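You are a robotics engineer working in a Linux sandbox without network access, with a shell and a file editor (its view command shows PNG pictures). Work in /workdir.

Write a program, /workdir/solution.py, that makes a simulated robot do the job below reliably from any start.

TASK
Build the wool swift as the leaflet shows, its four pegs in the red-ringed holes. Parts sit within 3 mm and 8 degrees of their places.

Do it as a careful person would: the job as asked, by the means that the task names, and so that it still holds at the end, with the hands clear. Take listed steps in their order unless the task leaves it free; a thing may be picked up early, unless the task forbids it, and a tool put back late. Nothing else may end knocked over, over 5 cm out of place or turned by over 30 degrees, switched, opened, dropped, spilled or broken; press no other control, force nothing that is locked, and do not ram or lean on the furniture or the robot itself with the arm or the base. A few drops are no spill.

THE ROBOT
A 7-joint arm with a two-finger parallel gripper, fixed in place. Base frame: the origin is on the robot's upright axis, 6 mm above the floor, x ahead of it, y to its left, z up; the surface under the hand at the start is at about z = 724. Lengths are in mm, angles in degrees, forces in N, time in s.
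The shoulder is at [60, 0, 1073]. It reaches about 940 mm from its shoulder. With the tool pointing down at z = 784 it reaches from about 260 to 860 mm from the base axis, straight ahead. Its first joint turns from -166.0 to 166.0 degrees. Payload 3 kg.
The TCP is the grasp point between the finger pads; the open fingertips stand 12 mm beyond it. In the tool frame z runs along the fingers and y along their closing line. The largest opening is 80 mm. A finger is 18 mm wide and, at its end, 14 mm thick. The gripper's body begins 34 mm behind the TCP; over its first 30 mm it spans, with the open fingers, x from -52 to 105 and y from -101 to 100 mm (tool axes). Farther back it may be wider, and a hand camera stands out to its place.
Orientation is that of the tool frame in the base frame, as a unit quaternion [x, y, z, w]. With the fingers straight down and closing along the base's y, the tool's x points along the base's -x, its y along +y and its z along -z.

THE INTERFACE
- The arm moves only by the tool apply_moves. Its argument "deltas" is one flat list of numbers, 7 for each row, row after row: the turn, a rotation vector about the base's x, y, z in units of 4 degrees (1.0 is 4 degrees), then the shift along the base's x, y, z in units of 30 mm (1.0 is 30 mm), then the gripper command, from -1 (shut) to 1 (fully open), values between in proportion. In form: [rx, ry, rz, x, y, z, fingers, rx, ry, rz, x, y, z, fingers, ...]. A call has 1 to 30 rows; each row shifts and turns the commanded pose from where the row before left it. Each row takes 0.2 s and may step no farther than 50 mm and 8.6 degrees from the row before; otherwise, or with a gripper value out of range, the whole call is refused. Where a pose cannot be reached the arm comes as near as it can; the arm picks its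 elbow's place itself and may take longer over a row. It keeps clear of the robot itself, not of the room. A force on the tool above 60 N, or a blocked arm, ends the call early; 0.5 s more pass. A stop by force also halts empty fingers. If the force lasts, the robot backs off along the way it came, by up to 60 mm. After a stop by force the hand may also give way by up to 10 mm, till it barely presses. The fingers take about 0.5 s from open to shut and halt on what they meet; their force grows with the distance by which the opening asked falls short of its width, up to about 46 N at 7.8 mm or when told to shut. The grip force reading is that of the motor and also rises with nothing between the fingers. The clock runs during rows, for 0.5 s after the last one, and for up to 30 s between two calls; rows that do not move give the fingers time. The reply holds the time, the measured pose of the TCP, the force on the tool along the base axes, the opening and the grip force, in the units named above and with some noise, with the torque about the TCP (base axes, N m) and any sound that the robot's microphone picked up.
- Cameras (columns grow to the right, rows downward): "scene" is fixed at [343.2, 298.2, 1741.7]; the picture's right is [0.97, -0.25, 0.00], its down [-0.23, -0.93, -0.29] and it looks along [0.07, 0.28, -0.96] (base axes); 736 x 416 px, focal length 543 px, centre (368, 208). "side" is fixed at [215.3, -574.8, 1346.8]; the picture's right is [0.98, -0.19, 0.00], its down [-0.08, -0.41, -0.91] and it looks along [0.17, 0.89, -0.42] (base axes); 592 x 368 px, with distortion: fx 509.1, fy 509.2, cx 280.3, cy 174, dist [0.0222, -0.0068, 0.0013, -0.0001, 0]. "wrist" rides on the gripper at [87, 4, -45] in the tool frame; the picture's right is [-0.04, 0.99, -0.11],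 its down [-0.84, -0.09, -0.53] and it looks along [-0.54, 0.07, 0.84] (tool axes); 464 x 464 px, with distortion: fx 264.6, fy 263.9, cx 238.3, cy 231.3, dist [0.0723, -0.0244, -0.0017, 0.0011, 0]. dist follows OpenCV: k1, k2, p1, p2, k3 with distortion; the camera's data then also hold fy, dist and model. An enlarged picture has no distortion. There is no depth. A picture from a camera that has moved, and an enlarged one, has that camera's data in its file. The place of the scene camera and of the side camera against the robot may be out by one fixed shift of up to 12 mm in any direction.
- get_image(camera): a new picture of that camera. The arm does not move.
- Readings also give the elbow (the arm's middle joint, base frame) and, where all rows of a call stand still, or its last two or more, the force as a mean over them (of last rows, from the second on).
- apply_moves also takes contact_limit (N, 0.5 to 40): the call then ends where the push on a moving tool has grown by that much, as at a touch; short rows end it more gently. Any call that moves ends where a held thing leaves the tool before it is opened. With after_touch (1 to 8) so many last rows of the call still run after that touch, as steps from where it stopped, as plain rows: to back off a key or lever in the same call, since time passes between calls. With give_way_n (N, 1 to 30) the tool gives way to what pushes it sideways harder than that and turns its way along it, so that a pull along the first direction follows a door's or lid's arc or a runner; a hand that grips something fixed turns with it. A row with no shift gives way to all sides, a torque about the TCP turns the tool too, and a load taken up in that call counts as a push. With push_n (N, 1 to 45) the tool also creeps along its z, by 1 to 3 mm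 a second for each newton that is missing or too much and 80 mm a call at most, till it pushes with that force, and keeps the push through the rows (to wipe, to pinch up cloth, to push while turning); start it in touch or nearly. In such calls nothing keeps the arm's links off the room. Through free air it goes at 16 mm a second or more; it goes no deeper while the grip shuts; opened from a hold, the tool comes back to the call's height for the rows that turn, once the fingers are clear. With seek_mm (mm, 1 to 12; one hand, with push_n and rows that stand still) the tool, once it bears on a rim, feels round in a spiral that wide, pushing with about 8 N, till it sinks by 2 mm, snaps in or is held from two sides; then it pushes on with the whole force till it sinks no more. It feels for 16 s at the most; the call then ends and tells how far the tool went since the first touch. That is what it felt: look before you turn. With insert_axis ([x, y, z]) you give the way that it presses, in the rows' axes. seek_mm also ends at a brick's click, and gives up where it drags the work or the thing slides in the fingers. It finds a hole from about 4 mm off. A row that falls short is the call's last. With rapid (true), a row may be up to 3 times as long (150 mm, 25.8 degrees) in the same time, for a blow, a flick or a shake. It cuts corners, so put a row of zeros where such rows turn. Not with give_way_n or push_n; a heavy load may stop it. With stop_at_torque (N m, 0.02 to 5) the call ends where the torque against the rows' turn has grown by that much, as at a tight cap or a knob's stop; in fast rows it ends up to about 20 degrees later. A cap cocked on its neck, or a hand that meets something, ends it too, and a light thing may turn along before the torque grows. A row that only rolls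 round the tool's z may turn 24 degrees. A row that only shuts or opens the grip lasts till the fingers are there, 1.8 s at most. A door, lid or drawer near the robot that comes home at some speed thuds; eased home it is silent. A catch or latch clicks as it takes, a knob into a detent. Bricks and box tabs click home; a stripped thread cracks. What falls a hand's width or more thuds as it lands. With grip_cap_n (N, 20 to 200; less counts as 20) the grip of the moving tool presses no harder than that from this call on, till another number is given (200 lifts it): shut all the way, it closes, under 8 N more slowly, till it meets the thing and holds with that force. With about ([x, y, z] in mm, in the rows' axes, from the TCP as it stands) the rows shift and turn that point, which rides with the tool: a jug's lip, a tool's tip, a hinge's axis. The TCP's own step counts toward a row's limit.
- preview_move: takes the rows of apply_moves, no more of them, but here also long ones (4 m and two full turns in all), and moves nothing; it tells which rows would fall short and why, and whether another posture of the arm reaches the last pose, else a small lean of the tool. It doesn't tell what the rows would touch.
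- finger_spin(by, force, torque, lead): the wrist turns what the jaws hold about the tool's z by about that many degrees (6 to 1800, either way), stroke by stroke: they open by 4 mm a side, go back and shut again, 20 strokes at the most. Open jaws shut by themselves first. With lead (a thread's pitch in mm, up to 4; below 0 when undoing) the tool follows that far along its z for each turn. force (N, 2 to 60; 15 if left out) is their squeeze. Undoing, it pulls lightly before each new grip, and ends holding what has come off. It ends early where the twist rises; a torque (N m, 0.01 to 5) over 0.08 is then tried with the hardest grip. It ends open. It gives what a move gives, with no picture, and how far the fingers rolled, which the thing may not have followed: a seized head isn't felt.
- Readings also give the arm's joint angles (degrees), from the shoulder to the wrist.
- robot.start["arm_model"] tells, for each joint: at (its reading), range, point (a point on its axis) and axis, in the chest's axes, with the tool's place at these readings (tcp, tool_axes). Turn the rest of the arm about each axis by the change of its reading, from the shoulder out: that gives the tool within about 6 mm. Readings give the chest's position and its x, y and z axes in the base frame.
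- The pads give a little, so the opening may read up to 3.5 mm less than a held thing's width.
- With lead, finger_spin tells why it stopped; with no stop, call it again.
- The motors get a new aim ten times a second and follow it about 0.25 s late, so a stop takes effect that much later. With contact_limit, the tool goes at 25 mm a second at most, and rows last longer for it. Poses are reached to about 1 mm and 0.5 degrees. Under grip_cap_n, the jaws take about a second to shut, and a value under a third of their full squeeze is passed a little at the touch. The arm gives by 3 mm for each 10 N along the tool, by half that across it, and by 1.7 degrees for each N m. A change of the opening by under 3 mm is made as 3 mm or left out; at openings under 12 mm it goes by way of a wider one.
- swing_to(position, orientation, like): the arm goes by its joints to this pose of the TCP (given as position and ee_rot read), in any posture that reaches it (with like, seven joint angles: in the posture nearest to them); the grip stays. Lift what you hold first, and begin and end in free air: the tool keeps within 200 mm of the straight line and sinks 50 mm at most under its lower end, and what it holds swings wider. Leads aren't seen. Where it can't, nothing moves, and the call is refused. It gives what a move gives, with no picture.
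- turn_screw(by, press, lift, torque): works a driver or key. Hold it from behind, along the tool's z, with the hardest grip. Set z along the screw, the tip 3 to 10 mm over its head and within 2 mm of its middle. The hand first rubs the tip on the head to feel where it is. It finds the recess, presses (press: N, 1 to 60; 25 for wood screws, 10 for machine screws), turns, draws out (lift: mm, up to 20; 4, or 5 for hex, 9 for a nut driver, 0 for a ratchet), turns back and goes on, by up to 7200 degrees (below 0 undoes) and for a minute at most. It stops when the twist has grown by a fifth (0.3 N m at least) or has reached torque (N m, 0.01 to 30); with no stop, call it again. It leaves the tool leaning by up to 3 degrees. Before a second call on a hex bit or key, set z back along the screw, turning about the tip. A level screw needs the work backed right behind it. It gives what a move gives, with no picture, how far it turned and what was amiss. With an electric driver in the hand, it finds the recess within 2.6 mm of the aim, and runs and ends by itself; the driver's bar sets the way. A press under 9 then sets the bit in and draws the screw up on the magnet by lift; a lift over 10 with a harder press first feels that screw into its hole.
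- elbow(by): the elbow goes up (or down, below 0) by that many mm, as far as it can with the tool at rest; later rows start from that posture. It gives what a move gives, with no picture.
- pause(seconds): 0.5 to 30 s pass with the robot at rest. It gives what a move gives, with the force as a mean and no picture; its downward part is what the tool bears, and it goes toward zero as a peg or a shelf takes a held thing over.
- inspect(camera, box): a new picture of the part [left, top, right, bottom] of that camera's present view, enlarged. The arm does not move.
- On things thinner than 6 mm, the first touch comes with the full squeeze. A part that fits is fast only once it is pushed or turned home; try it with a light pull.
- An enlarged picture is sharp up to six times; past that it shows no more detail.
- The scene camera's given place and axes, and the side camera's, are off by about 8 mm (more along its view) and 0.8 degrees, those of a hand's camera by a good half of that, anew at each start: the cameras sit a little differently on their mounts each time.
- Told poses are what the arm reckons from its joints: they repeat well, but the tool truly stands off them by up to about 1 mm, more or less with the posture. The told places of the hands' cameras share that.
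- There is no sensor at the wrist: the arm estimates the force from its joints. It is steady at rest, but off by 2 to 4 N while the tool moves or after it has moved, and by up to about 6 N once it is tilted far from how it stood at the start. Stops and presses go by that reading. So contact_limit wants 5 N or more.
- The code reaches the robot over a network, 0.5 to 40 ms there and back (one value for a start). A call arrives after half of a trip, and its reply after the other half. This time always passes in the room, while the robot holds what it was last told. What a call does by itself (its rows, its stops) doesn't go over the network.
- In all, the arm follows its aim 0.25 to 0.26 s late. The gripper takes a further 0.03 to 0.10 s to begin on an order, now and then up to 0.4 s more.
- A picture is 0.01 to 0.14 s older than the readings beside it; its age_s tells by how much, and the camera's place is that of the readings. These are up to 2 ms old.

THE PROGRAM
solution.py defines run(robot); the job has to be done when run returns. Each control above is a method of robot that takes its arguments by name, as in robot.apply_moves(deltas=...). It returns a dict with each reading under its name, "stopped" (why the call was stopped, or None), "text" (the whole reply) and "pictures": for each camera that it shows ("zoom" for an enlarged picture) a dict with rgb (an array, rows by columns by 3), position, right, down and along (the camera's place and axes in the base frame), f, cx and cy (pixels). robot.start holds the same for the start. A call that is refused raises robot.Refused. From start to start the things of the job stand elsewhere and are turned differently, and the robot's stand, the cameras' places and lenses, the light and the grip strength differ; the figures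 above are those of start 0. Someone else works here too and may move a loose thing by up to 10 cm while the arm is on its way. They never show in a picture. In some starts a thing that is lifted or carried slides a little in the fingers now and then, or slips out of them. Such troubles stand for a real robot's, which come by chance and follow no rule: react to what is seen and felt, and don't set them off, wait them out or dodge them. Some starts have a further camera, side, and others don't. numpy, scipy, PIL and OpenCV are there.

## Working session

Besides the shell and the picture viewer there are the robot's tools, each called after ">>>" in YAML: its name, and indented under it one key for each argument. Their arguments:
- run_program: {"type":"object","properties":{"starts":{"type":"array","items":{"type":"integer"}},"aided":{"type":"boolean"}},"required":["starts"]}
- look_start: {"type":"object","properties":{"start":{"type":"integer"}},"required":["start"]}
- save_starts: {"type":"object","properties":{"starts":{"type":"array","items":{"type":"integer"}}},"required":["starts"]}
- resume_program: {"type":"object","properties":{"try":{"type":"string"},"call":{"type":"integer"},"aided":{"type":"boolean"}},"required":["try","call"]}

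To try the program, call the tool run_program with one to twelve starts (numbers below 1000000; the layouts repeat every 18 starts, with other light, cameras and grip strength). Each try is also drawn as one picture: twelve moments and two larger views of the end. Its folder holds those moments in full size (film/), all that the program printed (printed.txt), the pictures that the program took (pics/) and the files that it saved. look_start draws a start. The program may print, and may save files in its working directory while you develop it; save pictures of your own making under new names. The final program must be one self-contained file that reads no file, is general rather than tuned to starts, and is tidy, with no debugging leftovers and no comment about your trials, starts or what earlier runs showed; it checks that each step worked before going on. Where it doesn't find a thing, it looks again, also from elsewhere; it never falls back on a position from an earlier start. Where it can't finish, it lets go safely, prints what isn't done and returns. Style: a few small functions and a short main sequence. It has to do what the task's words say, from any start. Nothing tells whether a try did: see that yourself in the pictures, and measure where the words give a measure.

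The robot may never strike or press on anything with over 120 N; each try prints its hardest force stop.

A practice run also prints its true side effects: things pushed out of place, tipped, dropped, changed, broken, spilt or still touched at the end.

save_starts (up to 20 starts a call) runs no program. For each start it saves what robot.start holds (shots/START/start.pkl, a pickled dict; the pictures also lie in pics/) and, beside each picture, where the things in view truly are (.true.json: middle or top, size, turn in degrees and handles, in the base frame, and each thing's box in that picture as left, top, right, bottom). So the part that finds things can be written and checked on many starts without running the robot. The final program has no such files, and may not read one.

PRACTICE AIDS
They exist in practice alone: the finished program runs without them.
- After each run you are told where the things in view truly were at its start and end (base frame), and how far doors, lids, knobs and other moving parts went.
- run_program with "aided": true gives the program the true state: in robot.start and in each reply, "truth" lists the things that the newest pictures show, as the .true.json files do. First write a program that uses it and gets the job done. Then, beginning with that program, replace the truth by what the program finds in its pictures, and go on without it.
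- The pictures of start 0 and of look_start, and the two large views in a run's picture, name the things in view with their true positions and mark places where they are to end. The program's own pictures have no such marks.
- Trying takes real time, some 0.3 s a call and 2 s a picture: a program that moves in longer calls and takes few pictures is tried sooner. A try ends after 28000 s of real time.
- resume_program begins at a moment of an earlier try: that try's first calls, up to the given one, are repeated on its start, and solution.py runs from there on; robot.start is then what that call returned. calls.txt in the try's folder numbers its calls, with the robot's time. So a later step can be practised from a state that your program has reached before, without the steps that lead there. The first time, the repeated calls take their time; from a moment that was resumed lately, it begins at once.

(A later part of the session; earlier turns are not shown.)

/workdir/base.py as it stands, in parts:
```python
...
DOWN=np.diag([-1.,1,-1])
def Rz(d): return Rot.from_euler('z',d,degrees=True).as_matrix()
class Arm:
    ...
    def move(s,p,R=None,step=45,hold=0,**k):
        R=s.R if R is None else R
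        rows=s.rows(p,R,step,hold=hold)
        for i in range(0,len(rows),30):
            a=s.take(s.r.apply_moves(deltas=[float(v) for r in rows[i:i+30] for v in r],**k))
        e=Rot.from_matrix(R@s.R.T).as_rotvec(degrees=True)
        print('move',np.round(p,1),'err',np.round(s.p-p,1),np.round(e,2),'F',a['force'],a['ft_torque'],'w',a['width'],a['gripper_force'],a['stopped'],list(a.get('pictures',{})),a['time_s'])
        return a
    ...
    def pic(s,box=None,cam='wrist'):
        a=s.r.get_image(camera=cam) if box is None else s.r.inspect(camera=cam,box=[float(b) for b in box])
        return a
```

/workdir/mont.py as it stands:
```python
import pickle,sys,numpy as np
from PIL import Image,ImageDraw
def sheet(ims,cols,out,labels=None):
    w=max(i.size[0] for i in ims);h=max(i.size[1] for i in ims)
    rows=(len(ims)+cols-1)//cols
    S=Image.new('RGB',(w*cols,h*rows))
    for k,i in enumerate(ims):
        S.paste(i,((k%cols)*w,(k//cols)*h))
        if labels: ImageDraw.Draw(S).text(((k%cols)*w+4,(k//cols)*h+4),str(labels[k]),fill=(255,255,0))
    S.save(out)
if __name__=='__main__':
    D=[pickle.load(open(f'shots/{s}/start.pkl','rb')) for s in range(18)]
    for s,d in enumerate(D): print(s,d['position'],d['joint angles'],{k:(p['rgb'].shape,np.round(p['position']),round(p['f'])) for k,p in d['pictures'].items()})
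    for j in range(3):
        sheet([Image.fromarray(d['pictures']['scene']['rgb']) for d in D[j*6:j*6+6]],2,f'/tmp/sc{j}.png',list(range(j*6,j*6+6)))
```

View /tmp/s.png

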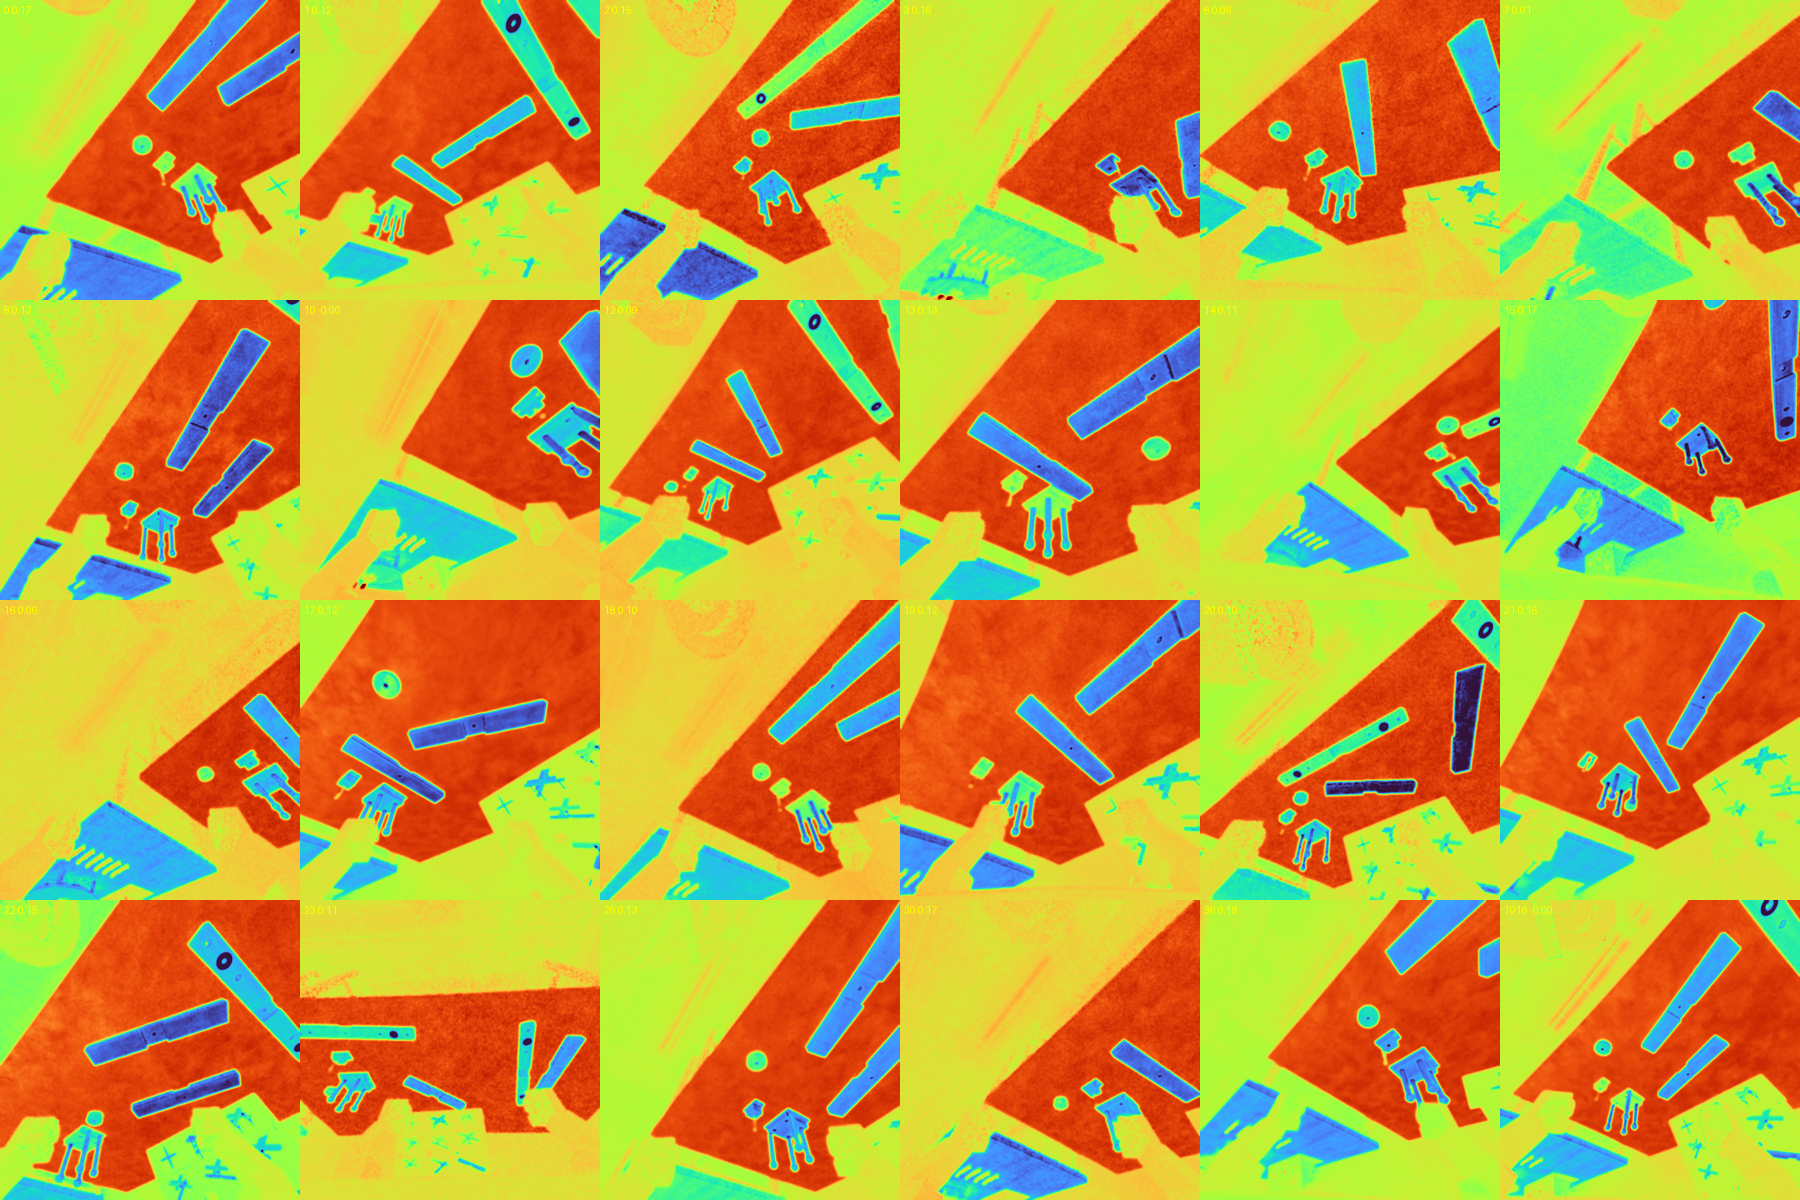

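```bash
mkdir -p /workdir/src; cd /workdir; cat > src/a_vision.py <<'E'
from dataclasses import dataclass, replace

import cv2
import numpy as np
from scipy import ndimage
from scipy.spatial.transform import Rotation

X, Y, Z = np.eye(3)


# ---------------------------------------------------------------- geometry

def turn(vector):
    """Rotation matrix of a rotation vector in degrees."""
    return Rotation.from_rotvec(vector, degrees=True).as_matrix()


def rotvec(matrix):
    return Rotation.from_matrix(matrix).as_rotvec(degrees=True)


def heading(vector):
    return np.degrees(np.arctan2(vector[1], vector[0]))


def wrap(angle, period=360):
    return (angle + period / 2) % period - period / 2


def unit(vectors):
    return vectors / (np.linalg.norm(vectors, axis=-1, keepdims=True) + 1e-9)


@dataclass(frozen=True)
class Pose:
    p: np.ndarray
    R: np.ndarray

    def __call__(self, points):
        return np.asarray(points, float) @ self.R.T + self.p

    def __matmul__(self, other):
        return Pose(self(other.p), self.R @ other.R)

    def inv(self):
        return Pose(-self.p @ self.R, self.R.T)

    def moved(self, shift):
        return Pose(self.p + shift, self.R)

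    def stepped(self, step):
        """Shifted by step[:3] and turned by step[3:6], both in its own axes."""
        return self @ Pose(np.asarray(step[:3], float), turn(step[3:6]))

    @property
    def yaw(self):
        return heading(self.R[:, 0])


def flat(point, yaw=0.0):
    return Pose(np.asarray(point, float), turn(yaw * Z))


def ring(radius, z=0.0, x=0.0, count=32):
    angle = np.arange(count) * 2 * np.pi / count
    return np.c_[x + radius * np.cos(angle), radius * np.sin(angle), np.full(count, z)]


def block(x0, x1, width, z0, z1):
    return np.array([[x, y, z] for x in np.linspace(x0, x1, 2 + int(abs(x1 - x0) / 12))
                     for y in (-width / 2, width / 2) for z in (z0, z1)])


def turned(*profile):
    """A convex solid of revolution from (radius, height) pairs."""
    return np.vstack([ring(radius, z) for radius, z in profile])


@dataclass(frozen=True)
class Shape:
    """Convex solids and upward hole rims (x, z, radius); the origin is the middle of the underside."""
    solids: tuple
    rims: tuple


@dataclass(frozen=True)
class Thing:
    shape: Shape
    pose: Pose
    size: float
    support: float = 0.0

    def points(self, local):
        return self.pose(np.asarray(local, float) * self.size)

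    def at(self, pose):
        return replace(self, pose=pose)

    def stepped(self, step):
        return replace(self, pose=self.pose.stepped(step), size=self.size + step[6])


# ---------------------------------------------------------------- pictures

class View:
    """An undistorted picture. `fix` is the shared correction of the camera's told pose."""

    def __init__(self, picture, fix):
        axes = np.column_stack([picture[key] for key in ("right", "down", "along")])
        self.told = Pose(np.array(picture["position"], float), Rotation.from_matrix(axes).as_matrix())
        self.f, self.centre = picture["f"], np.array([picture["cx"], picture["cy"]]) - 0.5
        self.fix, self.rgb = fix, picture["rgb"]
        self.shape = np.array(self.rgb.shape[1::-1])
        root = np.sqrt(cv2.GaussianBlur(self.rgb.astype(np.float32), (0, 0), 0.8) + 6)
        red, green, blue = np.moveaxis(root / root.mean(), 2, 0)
        self.colour = np.dstack([(red + green + blue) / 3, 2.5 * (green - red), green - blue])

    @property
    def pose(self):
        return self.told.stepped(self.fix)

    def project(self, points, pose=None):
        local = (pose or self.pose).inv()(points)
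        depth = np.maximum(local[..., 2], 1e-3)
        return local[..., :2] / depth[..., None] * self.f + self.centre, depth

    def shows(self, pixels, border=3):
        return ((pixels > border) & (pixels < self.shape - 1 - border)).all(-1)


def sample(image, pixels):
    pixels = pixels.astype(np.float32)
    return cv2.remap(image, pixels[..., 0], pixels[..., 1], cv2.INTER_LINEAR, borderMode=cv2.BORDER_REPLICATE)


# ---------------------------------------------------------------- fitting shapes to edges

def outline(view, points):
    """Indices, pixels and depths of the corners of a convex solid's outline."""
    pixels, depth = view.project(points)
    ahead = np.flatnonzero((depth > 8) & view.shows(pixels, -1500))
    if len(ahead) < 3:
        return None
    corners = ahead[cv2.convexHull(pixels[ahead].astype(np.float32), returnPoints=False)[:, 0]]
    return corners, pixels[corners], depth[corners]


def covered(hull, pixels):
    sides = np.roll(hull, -1, 0) - hull
    offset = pixels[:, None] - hull
    return (sides[:, 0] * offset[..., 1] - sides[:, 1] * offset[..., 0] >= 0).all(1)


def along_outline(local, pixels, depth, spacing):
    """Evenly spaced model points along a closed outline, with their outward normals in the picture."""
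    sides = np.roll(pixels, -1, 0) - pixels
    length = np.linalg.norm(sides, axis=1) + 1e-6
    ends = np.cumsum(length)
    marks = np.arange(spacing / 2, ends[-1], spacing)
    i = np.searchsorted(ends, marks)
    j = (i + 1) % len(pixels)
    part = 1 - (ends[i] - marks) / length[i]
    part = part * depth[i] / (part * depth[i] + (1 - part) * depth[j])
    return local[i] + part[:, None] * (local[j] - local[i]), unit(sides[i, ::-1] * [1, -1])


def model_edges(view, thing, screens):
    """Model points on the visible outline and hole rims, their normals, and which lie on rims."""
    rims = [ring(radius, z, x) for x, z, radius in thing.shape.rims]
    pieces = list(thing.shape.solids) + rims
    hulls = [outline(view, thing.points(piece)) for piece in pieces]
    hiding = [hull for hull in (outline(view, solid) for solid in screens) if hull]
    found = [np.zeros((0, 6))]
    for k, (piece, hull) in enumerate(zip(pieces, hulls)):
        if hull is None:
            continue
        is_rim = k >= len(thing.shape.solids)
        local, normal = along_outline(piece[hull[0]], hull[1], hull[2], 2.5 if is_rim else 6)
        pixels = view.project(thing.points(local))[0] + 2.5 * normal
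        keep = view.shows(pixels, 7)
        own = [] if is_rim else [h for h in hulls[:len(thing.shape.solids)] if h and h is not hull]
        for other in own + hiding:
            keep &= ~covered(other[1], pixels)
        found.append(np.c_[local, normal, np.full(len(local), is_rim)][keep])
    found = np.vstack(found)
    return found[:, :3], found[:, 3:5], found[:, 5] > 0


def edge_strength(view, pixels, normal, is_rim, offsets):
    """Colour gradient across each model point at the given pixel offsets; a rim has to be dark inside."""
    line = pixels[:, None] + offsets[None, :, None] * normal[:, None]
    sideways = (normal[:, ::-1] * [1, -1] * np.where(is_rim, 0.8, 2.0)[:, None])[:, None]
    colours = sum(sample(view.colour, line + k * sideways) for k in (-1, 0, 1)) / 3
    slope = np.gradient(colours, offsets, axis=1)
    strength = np.where(is_rim[:, None], np.maximum(slope[..., 0], 0), np.linalg.norm(slope, axis=2))
    return strength * view.shows(line)


def measure(view, thing, screens, reach):
    """For each model point: edge strengths within `reach` pixels, and how its 13 parameters move it."""
    local, normal, is_rim = model_edges(view, thing, screens)
    offsets = np.arange(-reach, reach + 0.1, 0.5)
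    if not len(local):
        return np.zeros((0, len(offsets))), np.zeros((0, 13)), is_rim
    points, camera = thing.points(local), view.pose
    pixels = view.project(points)[0]
    steps = 1e-3 * np.eye(7)
    shifted = [view.project(thing.stepped(step).points(local), camera)[0] for step in steps]
    shifted += [view.project(points, camera.stepped(step))[0] for step in steps[:6]]
    jacobian = np.column_stack([((other - pixels) * normal).sum(1) * 1e3 for other in shifted])
    return edge_strength(view, pixels, normal, is_rim, offsets), jacobian, is_rim


def measure_all(views, thing, screens, reach):
    return [np.concatenate(column) for column in zip(*(measure(view, thing, screens(view), reach) for view in views))]


def nearest_edges(strength):
    """Offset in pixels of the strongest edge in each row, and how far it can be trusted."""
    rows = np.arange(len(strength))
    peak = strength.argmax(1)
    i = np.clip(peak, 1, strength.shape[1] - 2)
    before, top, after = (strength[rows, i + k] for k in (-1, 0, 1))
    finer = np.clip(0.5 * (before - after) / np.minimum(before - 2 * top + after, -1e-9), -1, 1)
    return (i + finer - (strength.shape[1] - 1) / 2) / 2, (peak == i) * top ** 2 / (top ** 2 + CLEAR_EDGE ** 2)


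def solve(jacobian, offset, trust, spread, taken):
    """Robust least-squares step; `taken` is the way already gone from a guess with the given spread."""
    scaled, step = jacobian * spread, np.zeros(len(spread))
    pull = taken / np.where(spread > 0, spread, 1)
    for tolerance in (2.0, 1.0, 0.6, 0.5):
        weight = trust / (1 + ((offset - scaled @ step) / tolerance) ** 2) ** 2
        step = np.linalg.solve((scaled.T * weight) @ scaled + np.eye(len(spread)), (scaled.T * weight) @ offset - pull)
    return step * spread


def search(views, thing, spread, screens):
    """The step, within about twice the spread, that lays the most model points on edges."""
    jacobian = measure_all(views, thing, screens, 1)[1][:, :7]
    if not len(jacobian):
        return np.zeros(7)
    reach = int(np.clip(2.2 * np.percentile(np.linalg.norm(jacobian * spread, axis=1), 90), 4, 150))
    strength, jacobian, is_rim = measure_all(views, thing, screens, reach)
    some = slice(None, None, 1 + len(strength) // 500)
    strength, scaled = strength[some] / (strength[some] + 2 * CLEAR_EDGE), (jacobian[some, :7] * spread).T
    random, best = np.random.default_rng(0), np.zeros(7)
    for width in (1.0, 0.5, 0.25, 0.12, 0.06, 0.06):
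        blurred = ndimage.gaussian_filter1d(ndimage.maximum_filter1d(strength, 1 + int(reach * width / 4)), 2)
        steps = random.normal(size=(1500, 7)) * width
        steps[1000:] = np.eye(7)[random.choice(np.flatnonzero(spread), 500)] * random.normal(size=(500, 1))
        tries = np.vstack([best, np.clip(best + steps, -2.2, 2.2)]) * (spread > 0)
        index = np.clip(np.rint(2 * (tries @ scaled + reach)).astype(int), 0, 4 * reach)
        score = blurred[np.arange(len(blurred)), index].mean(1) - 0.002 * (tries ** 2).sum(1)
        best = tries[score.argmax()]
    return best * spread


def fit(views, thing, spread, screens=lambda view: (), coarse=None):
    """Fits x, y, z, three turns and size. Its support is the share of model points that lie on edges."""
    spread, taken = np.array(spread, float), np.zeros(7)
    for wide in (spread if coarse is None else np.array(coarse, float),):
        if wide.any():
            taken = search(views, thing, wide, screens)
            thing = thing.stepped(taken)
    for reach in (5, 3, 2.5):
        strength, jacobian, is_rim = measure_all(views, thing, screens, reach)
        if len(strength) < 12:
            return replace(thing, support=0.0)
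        offset, trust = nearest_edges(strength)
        step = solve(jacobian[:, :7], offset, trust, spread, taken)
        thing, taken = thing.stepped(step), taken + step
    hit = trust * (np.abs(offset - jacobian[:, :7] @ step) < 1.2)
    return replace(thing, support=float(np.mean([hit[kind].mean() for kind in (is_rim, ~is_rim) if kind.any()])))


CLEAR_EDGE = 0.012
E
cat > dbg.py <<'E'
import numpy as np,cv2,pickle
from PIL import Image
from mont import sheet
def overlay(S,view,things,screens=lambda v:(),k=1):
    im=cv2.resize(view.rgb,None,fx=k,fy=k,interpolation=cv2.INTER_CUBIC).copy()
    for t in things:
        l,n,r=S.model_edges(view,t,screens(view))
        for p,rr in zip(view.project(t.points(l))[0],r):
            q=np.rint((p+.5)*k-.5).astype(int); cv2.circle(im,(int(q[0]),int(q[1])),0 if k<2 else 1,(0,255,255) if rr else (255,0,255),-1)
    return Image.fromarray(im)
E
cat > t2.py <<'E'
import sys; sys.path.insert(0,'src')
from a_vision import *
import a_vision as S, time
from dbg import *
np.set_printoptions(precision=3,suppress=True,linewidth=150)
def lath(length,width,height,notch,up,hole,others=()):
    lo,hi=(0,height/2) if up else (height/2,height)
    return Shape((block(-length/2,-notch/2,width,0,height),block(-notch/2,notch/2,width,lo,hi),block(notch/2,length/2,width,0,height)),
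      ((0,hi,hole),)+tuple((s*x,height,r) for x,r in others for s in(-1,1)))
if __name__=='__main__':
  for run in ('005_start4','005_start5'):
    st,data=pickle.load(open(f'runs/{run}/data.pkl','rb'))
    fix=np.zeros(6)
    b=min([t for t in st['truth'] if t['name']=='swift arm'],key=lambda t:np.hypot(t['centre'][0]-60,t['centre'][1]))
    views=[View(d[4],fix) for d in data if d[0]=='calz']
    th=Thing(lath(400,34,18,35,b['tilt']==0,4.3,[(110,5.3),(145,5.3),(180,5.3)]),flat(b['centre'][:2]+[b['foot_top_z'][0]],b['yaw']),b['size'][0]/400)
    ims=[]
    for v in views:
        t0=time.time(); f=fit([v],th,[6,6,5,0,0,1.5,0]); print(f.pose.p,f.pose.yaw,f.support,time.time()-t0)
        ims.append(overlay(S,v,[f]))
    sheet(ims[:8],4,f'/tmp/{run}.png')
E
python3 t2.py
```

```text
[257.483 756.026 729.85 ] 52.48936684755594 0.6426684856414795 0.04010653495788574
[259.898 756.975 728.922] 52.2175557900773 0.5179589986801147 0.03342080116271973
[258.514 756.253 729.123] 52.46330400352607 0.5454018712043762 0.042604923248291016
[260.058 755.064 728.951] 52.24124852581052 0.5582615733146667 0.032407283782958984
[260.191 756.364 728.657] 52.482491240582 0.5479257106781006 0.03091883659362793
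[263.411 758.534 728.832] 52.12607493278079 0.5490214824676514 0.03772854804992676
[258.948 755.825 729.044] 52.464169777294664 0.518951416015625 0.04324698448181152
[259.358 758.518 730.228] 52.375125596639265 0.5927059650421143 0.034659624099731445
[258.359 754.626 728.738] 52.553808937003794 0.6044257879257202 0.037451744079589844
[258.022 755.629 728.508] 52.27984375954225 0.5316640138626099 0.03442859649658203
[261.872 754.481 728.783] 52.08349293671921 0.5713437795639038 0.03271150588989258
[ 473.413 -271.065  744.418] 81.65488368233659 0.6766207814216614 0.022788524627685547
[ 480.981 -265.872  744.318] 81.81869932891574 0.6086414456367493 0.0307314395904541
[ 473.42  -271.799  743.631] 81.54142237768303 0.5783632397651672 0.026730060577392578
[ 479.626 -279.456  744.803] 81.7446364862959 0.5834764242172241 0.025179386138916016
[ 486.425 -273.2    744.406] 81.62001528423177 0.6049642562866211 0.026940584182739258
[ 480.318 -278.787  743.845] 81.78965424659673 0.5677329301834106 0.030985355377197266
[ 473.457 -271.94   743.497] 81.60220649363754 0.5668069124221802 0.03089427947998047
[ 476.974 -272.176  744.172] 81.64787950331515 0.5873199701309204 0.027013063430786133
[ 471.413 -271.181  741.584] 81.54163385185471 0.5861626863479614 0.02637338638305664
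[ 479.797 -276.371  746.876] 81.61474321978339 0.6034427285194397 0.02704906463623047
[ 479.155 -281.139  742.219] 81.82735139878874 0.5779697895050049 0.024685382843017578
```

View /tmp/005_start4.png

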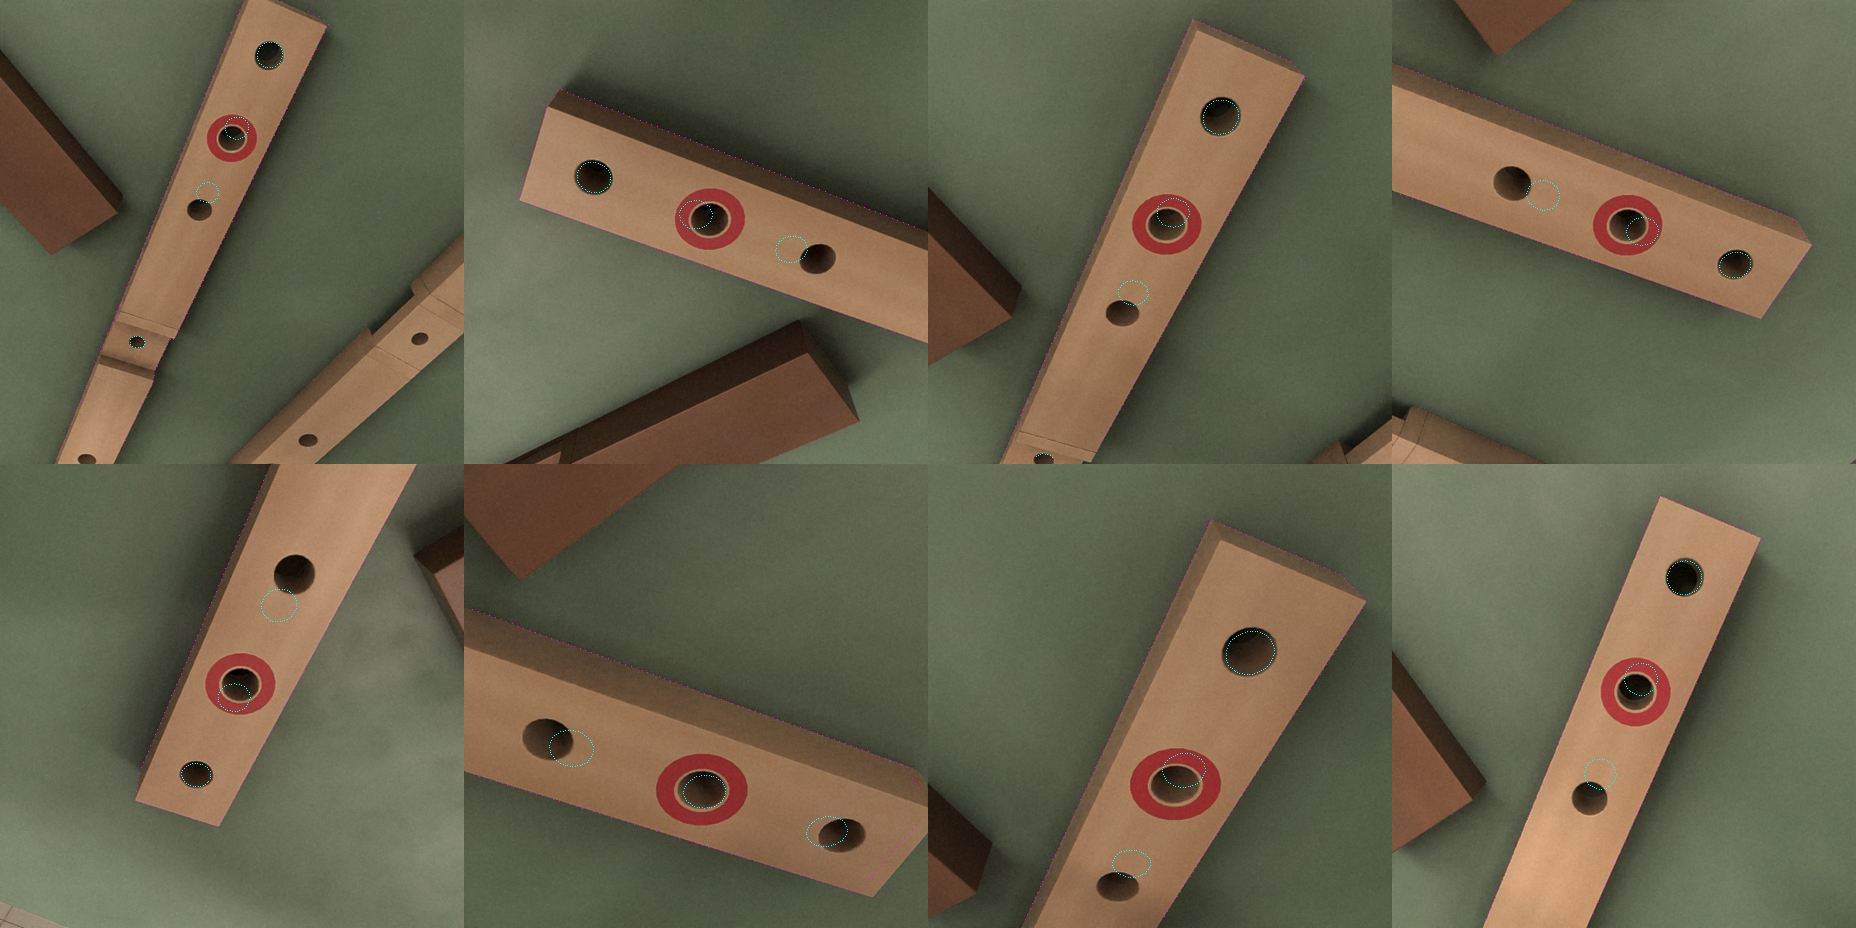

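```bash
cd /workdir; python3 - <<'E'
s=open('src/a_vision.py').read()
i=s.index('def fit(views'); 
s=s[:i]+'''def refine(views, thing, spread, screens, taken):
    """Pulls a thing onto the nearest edges; with 13 spreads the camera's correction is adjusted too."""
    count = len(spread)
    for reach in (5, 3, 2.5):
        strength, jacobian, is_rim = measure_all(views, thing, screens, reach)
        if len(strength) < 12:
            return replace(thing, support=0.0)
        offset, trust = nearest_edges(strength)
        step = solve(jacobian[:, :count], offset, trust, spread, taken)
        thing, taken = thing.stepped(step), taken + step
        views[0].fix[:count - 7] += step[7:]
    hit = trust * (np.abs(offset - jacobian[:, :count] @ step) < 1.2)
    return replace(thing, support=float(np.mean([hit[kind].mean() for kind in (is_rim, ~is_rim) if kind.any()])))


def unscreened(view):
    return ()


def fit(views, thing, spread, screens=unscreened):
    """Fits x, y, z, three turns and size. The support is the share of model points that lie on edges."""
    spread = np.array(spread, float)
    step = search(views, thing, spread, screens)
    return refine(views, thing.stepped(step), spread, screens, step)


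def calibrate(views, thing):
    """Finds the camera's correction, and the height and size of a thing, from several views of it."""
    spread = np.array([20, 20, 20, 0.3, 0.3, 5, 0.05, 6, 6, 6, 1, 1, 1])
    for doubt in (1.0, 0.4):
        rows, offsets = [], []
        for view in views:
            alone = fit([view], thing, doubt * np.array([8, 8, 8, 0, 0, 2, 0]))
            change = thing.pose.inv() @ alone.pose
            jacobian = measure(view, thing, (), 1)[1] * alone.support ** 2
            rows.append(jacobian)
            offsets.append(jacobian[:, :6] @ np.r_[change.p, rotvec(change.R)])
        scaled = np.vstack(rows) * spread
        step = spread * np.linalg.solve(scaled.T @ scaled + 30 * np.eye(13), scaled.T @ np.concatenate(offsets))
        thing = thing.stepped(step)
        views[0].fix += step[7:]
    for _ in range(2):
        thing = refine(views, thing, spread, unscreened, np.zeros(13))
    return thing


CLEAR_EDGE = 0.012
'''
open('src/a_vision.py','w').write(s)
E
cat > t3.py <<'E'
from t2 import *
from scipy.optimize import least_squares
def dims(views,th,make,x0,fitfix=True,spread7=(1,1,1,0,0,1,0),screens=unscreened,it=4):
    """dev: shape parameters by numeric derivative of the point positions"""
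    x0=np.array(x0,float)
    for k in range(it):
        th=replace(th,shape=make(*x0)); Js=[];Os=[];Ts=[];Rs=[]
        for v in views:
            l,n,r=model_edges(v,th,screens(v)); st,J,_=measure(v,th,screens(v),4 if k<2 else 2.5); o,t=nearest_edges(st)
            p=v.project(th.points(l))[0]; cols=[]
            for j in range(len(x0)):
                x=x0.copy(); x[j]+=.1; t2=replace(th,shape=make(*x))
                import a_vision
                ao=a_vision.along_outline
                a_vision.along_outline=lambda a,b,c,s: ao(a,b,c,.5)
                l2,n2,r2=model_edges(v,t2,screens(v)); a_vision.along_outline=ao
                p2=v.project(t2.points(l2))[0]
                from scipy.spatial import cKDTree
                i=cKDTree(np.c_[p2,n2*3]).query(np.c_[p,n*3])[1]
                cols.append(((p2[i]-p)*n).sum(1)/.1)
            Js.append(np.c_[J,np.array(cols).T]);Os.append(o);Ts.append(t);Rs.append(r)
        J=np.vstack(Js);o=np.concatenate(Os);t=np.concatenate(Ts);r=np.concatenate(Rs)
        sp=np.r_[spread7,np.ones(6)*fitfix,np.ones(len(x0))]
        step=solve(J,o,t,sp,np.zeros(len(sp)))
        th=th.stepped(step); views[0].fix+=step[7:13]; x0+=step[13:]
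    res=o-J@step
    print('dims',x0,'pose',th.pose.p,th.pose.yaw,'fix',views[0].fix,'mad',np.median(abs(res[r])) if r.any() else 0,np.median(abs(res[~r])))
    return th
if __name__=='__main__':
  for run in ('005_start4','005_start5'):
   st,data=pickle.load(open(f'runs/{run}/data.pkl','rb'))
   b=min([t for t in st['truth'] if t['name']=='swift arm'],key=lambda t:np.hypot(t['centre'][0]-60,t['centre'][1]))
   print(b)
   for sel in (range(11),[1,2,3,4,6,7,8],[0,1,3,4,6,9],[1,2,3,7,8],[1,2,3,4,6]):
    fix=np.zeros(6)
    views=[View(d[4],fix) for d in data if d[0]=='calz']; vs=[views[i] for i in sel]
    mk=lambda w=34,h=18,r0=4.3,a=100,bb=140,c=180,r=5.8:lath(400,w,h,35,b['tilt']==0,r0,[(a,r),(bb,r),(c,r)])
    th=Thing(mk(),flat(b['centre'][:2]+[b['foot_top_z'][0]],b['yaw']),.97)
    t0=time.time(); f=calibrate(vs,th); print(f.pose.p,f.pose.yaw,f.size,f.support,fix,time.time()-t0)
    if len(sel)==11:
        f=dims(vs,f,lambda w,h,r0,a,bb,r:mk(w,h,r0,a,bb,180,r),[34,18,4.3,100,140,5.8],spread7=(1,1,1,.1,.1,1,.01)); print(f.size)
        for v in views:
            g=fit([v],f,[1,1,0,0,0,.3,0]); d=f.pose.inv()@g.pose; print('  ',d.p,d.yaw,g.support)
E
python3 t3.py
```

```text
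{'name': 'swift arm', 'centre': [260.0, 757.0, 732.0], 'size': [396.0, 34.0, 18.0], 'yaw': 53.0, 'tilt': 0, 'foot_top_z': [723.0, 741.0]}
[261.994 756.056 721.993] 51.560166429557995 0.9978062961346663 0.9384403228759766 [ 1.938 -2.135  4.729  0.234 -0.842  0.596] 1.1187145709991455
dims [ 34.195  17.722   4.241  99.767 139.898   5.973] pose [261.736 755.74  722.208] 51.56386340039154 fix [ 1.821 -1.979  4.786  0.291 -0.812  0.589] mad 0.33894069484827594 0.22366656130342943
0.995737404364175
   [-0.409  0.069  0.   ] 0.00506554448558507 0.9887003302574158
   [-0.101 -0.214  0.   ] -0.037802935597796766 0.9854415655136108
   [-0.027  0.032  0.   ] -0.018407728695672903 0.9896427392959595
   [0.075 0.063 0.   ] 0.04746149332652635 0.9916479587554932
   [-0.136  0.041 -0.   ] -0.023848908027439556 0.9906198978424072
   [-0.036  0.026  0.   ] 0.028477548573369624 0.9903350472450256
   [ 0.053 -0.048 -0.   ] -0.018033557815384592 0.9899348616600037
   [ 0.072  0.305 -0.   ] 0.07223932297807191 0.9841867685317993
   [-0.064 -0.299  0.   ] -0.01856354104795902 0.9744279384613037
   [0.138 0.142 0.   ] 0.12422923424435418 0.9925346374511719
   [ 0.099 -0.21   0.   ] -0.14594663963530125 0.9907227158546448
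[261.631 755.461 721.286] 51.528008352691565 0.9931508271118937 0.9637562036514282 [ 1.895 -2.437  6.322  0.276 -0.798  0.616] 0.6691231727600098
[257.707 757.703 723.18 ] 53.35993044656479 0.9891943333089898 0.9745513200759888 [-0.455 -1.351  5.669  0.259 -0.047 -1.041] 0.5539789199829102
[269.358 765.839 719.554] 51.64371847099291 1.0849640191018761 0.9631762504577637 [  0.473  -2.56  -10.435   0.259  -0.647   0.532] 0.48035192489624023
[257.972 758.47  735.675] 53.470936017571645 0.9942529560479813 0.9708573818206787 [-1.055  4.884 -6.194  0.279  0.062 -1.116] 0.48197197914123535
{'name': 'swift arm', 'centre': [481.0, -272.0, 745.0], 'size': [387.0, 33.0, 17.0], 'yaw': 82.0, 'tilt': 180, 'foot_top_z': [736.0, 753.0]}
[ 480.384 -272.814  734.943] 81.85853869724733 0.9697466535016166 0.9485441446304321 [ 2.396  0.331 10.731 -0.035 -0.498 -0.326] 0.8987643718719482
dims [ 34.162  17.658   4.14   99.962 139.985   5.85 ] pose [ 480.045 -272.606  735.198] 81.71971755870292 fix [ 2.553  0.347 10.74  -0.038 -0.554 -0.224] mad 0.28419465610745404 0.291348342768229
0.9688924443192504
   [-0.132  0.04   0.   ] 0.01774187350213906 0.993838906288147
   [ 0.003 -0.042  0.   ] -0.015498484197308543 0.9899176359176636
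   [-0.033 -0.096  0.   ] -0.006365457850641204 0.9932025671005249
   [-0.116  0.088  0.   ] -0.07577210228437085 0.9958076477050781
   [-0.006  0.049  0.   ] 0.06007105271053305 0.9938822388648987
   [0.    0.024 0.   ] -0.04892206493585219 0.9944390058517456
   [ 0.222 -0.284  0.   ] 0.1404111369713535 0.9882696866989136
   [ 0.133 -0.112  0.   ] 0.07035124587519109 0.9958709478378296
   [-0.116  0.114  0.   ] -0.00570600155858974 0.9929653406143188
   [-0.403  0.448  0.   ] 0.014975722437528007 0.9875631332397461
   [-0.005  0.327  0.   ] -0.15327203283808877 0.9949129819869995
[ 480.435 -272.539  734.719] 81.86991852339237 0.9681653197806682 0.9908773899078369 [ 1.715  0.786 10.844  0.121 -0.298 -0.253] 0.6059410572052002
[ 475.544 -272.72   736.813] 79.94802582105503 0.9746308879549401 0.9737643003463745 [ 4.542  0.787  8.353 -0.3   -1.324  1.334] 0.530402421951294
[ 478.453 -281.524  733.133] 81.54162609251175 1.0313526633586894 0.9915671348571777 [ 2.749  2.364 -0.833  0.16  -0.453  0.075] 0.44097328186035156
[ 482.443 -273.706  741.948] 82.7237140139966 0.9741419310703978 0.9872868657112122 [ 0.981  4.553  3.894  0.092  0.183 -0.984] 0.448620080947876
```

```bash
cd /workdir; cat > solution.py <<'E'
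import sys; sys.path.insert(0,'/workdir'); sys.path.insert(0,'/workdir/src')
from base import *
from a_vision import View, sample
def run(robot):
    A=Arm(robot)
    T={}
    for t in robot.start['truth']: T.setdefault(t['name'],[]).append(t)
    data=[]
    def shot(tag,box=None):
        r=A.pic(box); p=list(r['pictures'].values())[0]; data.append((tag,A.last['position'],A.last['ee_rot'],A.last['joint angles'],p))
    w=robot.start['pictures']['wrist']; R0=A.R.copy(); 
    mp=R0.T@(np.array(w['position'])-A.p); mR=R0.T@np.c_[w['right'],w['down'],w['along']]
    def box(P,zoom):
        l=mR.T@(A.R.T@(np.array(P)-A.p)-mp); u=l[:2]/l[2]*w['f']+[w['cx'],w['cy']]; h=232/zoom
        u=np.clip(u,h,464-h); return [u[0]-h,u[1]-h,u[0]+h,u[1]+h]
    z0=T['swift arm'][0]['foot_top_z'][0]
    az=[np.degrees(np.arctan2(t['centre'][1],t['centre'][0]-60)) for t in robot.start['truth']]
    for a in np.linspace(min(az)-5,max(az)+5,4):
        A.move(np.array([60,0,z0+470])+Rz(a)[:,0]*520,Rz(a)@DOWN,hold=1); shot('survey',[0,0,464,464])
    b=min(T['swift arm'],key=lambda t:np.hypot(t['centre'][0]-60,t['centre'][1]))
    u=Rz(b['yaw'])[:,0]; c=np.array(b['centre']); 
    c=min([c+u*140,c-u*140],key=lambda c:np.hypot(c[0]-60,c[1])); c[2]=z0+18
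    a=np.degrees(np.arctan2(c[1],c[0]-60))
    A.move(c+[0,0,200],Rz(a)@DOWN)
    for yaw,off,tilt in [(0,(0,0,200),0),(-90,(0,0,120),0),(0,(0,80,120),0),(0,(0,-80,120),0),(0,(80,0,120),0),(0,(0,0,120),20),(0,(0,0,120),-20),(90,(0,0,120),0),(90,(40,0,60),0),(180,(0,0,120),0),(180,(60,0,120),0),(0,(0,0,120),0)]:
        R=Rz(a+yaw)@DOWN@Rot.from_euler('y',tilt,degrees=True).as_matrix()
        A.move(c-R@off,R,hold=1); shot('cal',box(c,1.7))
    shot('conv',[0,0,464,464]); shot('conv',box(c,3)); shot('conv',box(c,5))
    def looks(tag,c,hs,zoom):
        a=np.degrees(np.arctan2(c[1],c[0]-60))
        A.move(np.r_[A.p[:2],z0+220]); A.move(np.r_[c[:2],z0+220],Rz(a)@DOWN)
        for yaw,off in hs:
            R=Rz(a+yaw)@DOWN; A.move(np.array(c)-R@off,R,hold=1); shot(tag,box(c,zoom))
    pg=np.mean([t['centre'] for t in T['swift peg']],0)
    looks('peg',pg,[(-70,(20,0,130)),(0,(20,0,130)),(70,(20,0,130))],1.5)
    looks('spindle',T['steel spindle'][0]['centre'],[(-70,(20,0,120)),(0,(20,0,120)),(70,(20,0,120))],3)
    looks('disc',T['swift spacer disc'][0]['centre'],[(-70,(20,0,150)),(0,(20,0,150)),(70,(20,0,150))],4)
    for n in ('swift base bar','swift cross bar'):
        looks(n,T[n][0]['centre'],[(-70,(20,0,150)),(0,(20,0,150)),(70,(20,0,150))],1.2)
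        shot(n,box(T[n][0]['centre'],3))
    pickle.dump((robot.start,data),open('data.pkl','wb'))
E
sed -i 's/^        print(.move/        if a["stopped"]: print('"'"'move/' base.py
```

```text
(no output)
```

>>> run_program:
  starts: [0,4,5,7]
  aided: true

```text
start 0: the program ran to its end; ended at 93 s after 78 calls; force stops 0; side effects: none; picture: runs/006_start0/film.png
truly, at the start (base frame, mm): swift base bar middle [377.0, 530.0, 734.0], turned 121.0 degrees; swift cross bar middle [354.0, 363.0, 734.0], turned 135.0 degrees; steel spindle middle [632.0, 271.0, 762.0], turned -40.0 degrees; swift spacer disc middle [553.0, 228.0, 734.0], turned -149.0 degrees; swift arm middle [284.0, 745.0, 733.0], turned 49.0 degrees; swift arm middle [188.0, 817.0, 733.0], turned 56.0 degrees; swift peg middle [663.0, 369.0, 782.0], turned -44.0 degrees; swift peg middle [700.0, 333.0, 782.0], turned -44.0 degrees; swift peg middle [700.0, 408.0, 782.0], turned -44.0 degrees; swift peg middle [737.0, 372.0, 782.0], turned -44.0 degrees
truly, at the end (base frame, mm): swift base bar middle [377.0, 530.0, 734.0], turned 121.0 degrees; swift cross bar middle [354.0, 363.0, 734.0], turned 135.0 degrees; steel spindle middle [632.0, 271.0, 762.0], turned -40.0 degrees; swift spacer disc middle [553.0, 228.0, 734.0], turned -149.0 degrees; swift arm middle [284.0, 745.0, 733.0], turned 49.0 degrees; swift arm middle [188.0, 817.0, 733.0], turned 56.0 degrees; swift peg middle [663.0, 369.0, 782.0], turned -44.0 degrees; swift peg middle [700.0, 333.0, 782.0], turned -44.0 degrees; swift peg middle [700.0, 408.0, 782.0], turned -44.0 degrees; swift peg middle [737.0, 372.0, 782.0], turned -44.0 degrees

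start 4: the program ran to its end; ended at 93 s after 78 calls; force stops 0; side effects: none; picture: runs/006_start4/film.png
truly, at the start (base frame, mm): swift base bar middle [306.0, 540.0, 733.0], turned 109.0 degrees; swift cross bar middle [491.0, 625.0, 733.0], turned -67.0 degrees; steel spindle middle [592.0, 242.0, 760.0], turned -46.0 degrees; swift spacer disc middle [569.0, 380.0, 733.0], turned -140.0 degrees; swift arm middle [260.0, 757.0, 732.0], turned 53.0 degrees; swift arm middle [105.0, 786.0, 732.0], turned 42.0 degrees; swift peg middle [635.0, 352.0, 781.0], turned -27.0 degrees; swift peg middle [678.0, 290.0, 781.0], turned -46.0 degrees; swift peg middle [665.0, 380.0, 781.0], turned -54.0 degrees; swift peg middle [717.0, 328.0, 781.0], turned -46.0 degrees
truly, at the end (base frame, mm): swift base bar middle [306.0, 540.0, 733.0], turned 109.0 degrees; swift cross bar middle [491.0, 625.0, 733.0], turned -67.0 degrees; steel spindle middle [592.0, 242.0, 760.0], turned -46.0 degrees; swift spacer disc middle [569.0, 380.0, 733.0], turned -140.0 degrees; swift arm middle [260.0, 757.0, 732.0], turned 53.0 degrees; swift arm middle [105.0, 786.0, 732.0], turned 42.0 degrees; swift peg middle [635.0, 352.0, 781.0], turned -27.0 degrees; swift peg middle [678.0, 290.0, 781.0], turned -46.0 degrees; swift peg middle [665.0, 380.0, 781.0], turned -54.0 degrees; swift peg middle [717.0, 328.0, 781.0], turned -46.0 degrees; wool swift leaflet middle [716.0, 745.0, 854.0], turned -47.0 degrees

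start 5: the program ran to its end; ended at 93 s after 78 calls; force stops 0; side effects: none; picture: runs/006_start5/film.png
truly, at the start (base frame, mm): swift base bar middle [799.0, -63.0, 746.0], turned 46.0 degrees; swift cross bar middle [717.0, 365.0, 746.0], turned 171.0 degrees; steel spindle middle [568.0, -340.0, 773.0], turned -95.0 degrees; swift spacer disc middle [729.0, -471.0, 746.0], turned -41.0 degrees; swift arm middle [708.0, 264.0, 745.0], turned 7.0 degrees; swift arm middle [481.0, -272.0, 745.0], turned 82.0 degrees; swift peg middle [666.0, -323.0, 793.0], turned -95.0 degrees; swift peg middle [662.0, -373.0, 793.0], turned -95.0 degrees; swift peg middle [719.0, -327.0, 793.0], turned -95.0 degrees; swift peg middle [715.0, -377.0, 793.0], turned -95.0 degrees
truly, at the end (base frame, mm): swift base bar middle [799.0, -63.0, 746.0], turned 46.0 degrees; swift cross bar middle [717.0, 365.0, 746.0], turned 171.0 degrees; steel spindle middle [568.0, -340.0, 773.0], turned -95.0 degrees; swift spacer disc middle [729.0, -471.0, 746.0], turned -41.0 degrees; swift arm middle [708.0, 264.0, 745.0], turned 7.0 degrees; swift arm middle [481.0, -272.0, 745.0], turned 82.0 degrees; swift peg middle [666.0, -323.0, 793.0], turned -95.0 degrees; swift peg middle [662.0, -373.0, 793.0], turned -95.0 degrees; swift peg middle [719.0, -327.0, 793.0], turned -95.0 degrees; swift peg middle [715.0, -377.0, 793.0], turned -95.0 degrees

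start 7: the program ran to its end; ended at 55 s after 78 calls; force stops 0; side effects: none; picture: runs/006_start7/film.png
truly, at the start (base frame, mm): swift base bar middle [369.0, 482.0, 742.0], turned -145.0 degrees; swift cross bar middle [526.0, 295.0, 742.0], turned 59.0 degrees; steel spindle middle [582.0, 178.0, 768.0], turned -51.0 degrees; swift spacer disc middle [595.0, 36.0, 742.0], turned -72.0 degrees; swift arm middle [303.0, 694.0, 741.0], turned 33.0 degrees; swift arm middle [181.0, 757.0, 741.0], turned 44.0 degrees; swift peg middle [642.0, 257.0, 787.0], turned -51.0 degrees; swift peg middle [673.0, 220.0, 787.0], turned -51.0 degrees; swift peg middle [682.0, 290.0, 787.0], turned -51.0 degrees; swift peg middle [713.0, 252.0, 787.0], turned -51.0 degrees
truly, at the end (base frame, mm): swift base bar middle [369.0, 482.0, 742.0], turned -145.0 degrees; swift cross bar middle [526.0, 295.0, 742.0], turned 59.0 degrees; steel spindle middle [582.0, 178.0, 768.0], turned -51.0 degrees; swift spacer disc middle [595.0, 36.0, 742.0], turned -72.0 degrees; swift arm middle [303.0, 694.0, 741.0], turned 33.0 degrees; swift arm middle [181.0, 757.0, 741.0], turned 44.0 degrees; swift peg middle [642.0, 257.0, 787.0], turned -51.0 degrees; swift peg middle [673.0, 220.0, 787.0], turned -51.0 degrees; swift peg middle [682.0, 290.0, 787.0], turned -51.0 degrees; swift peg middle [713.0, 252.0, 787.0], turned -51.0 degrees; wool swift leaflet middle [643.0, 597.0, 871.0], turned -53.0 degrees
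```

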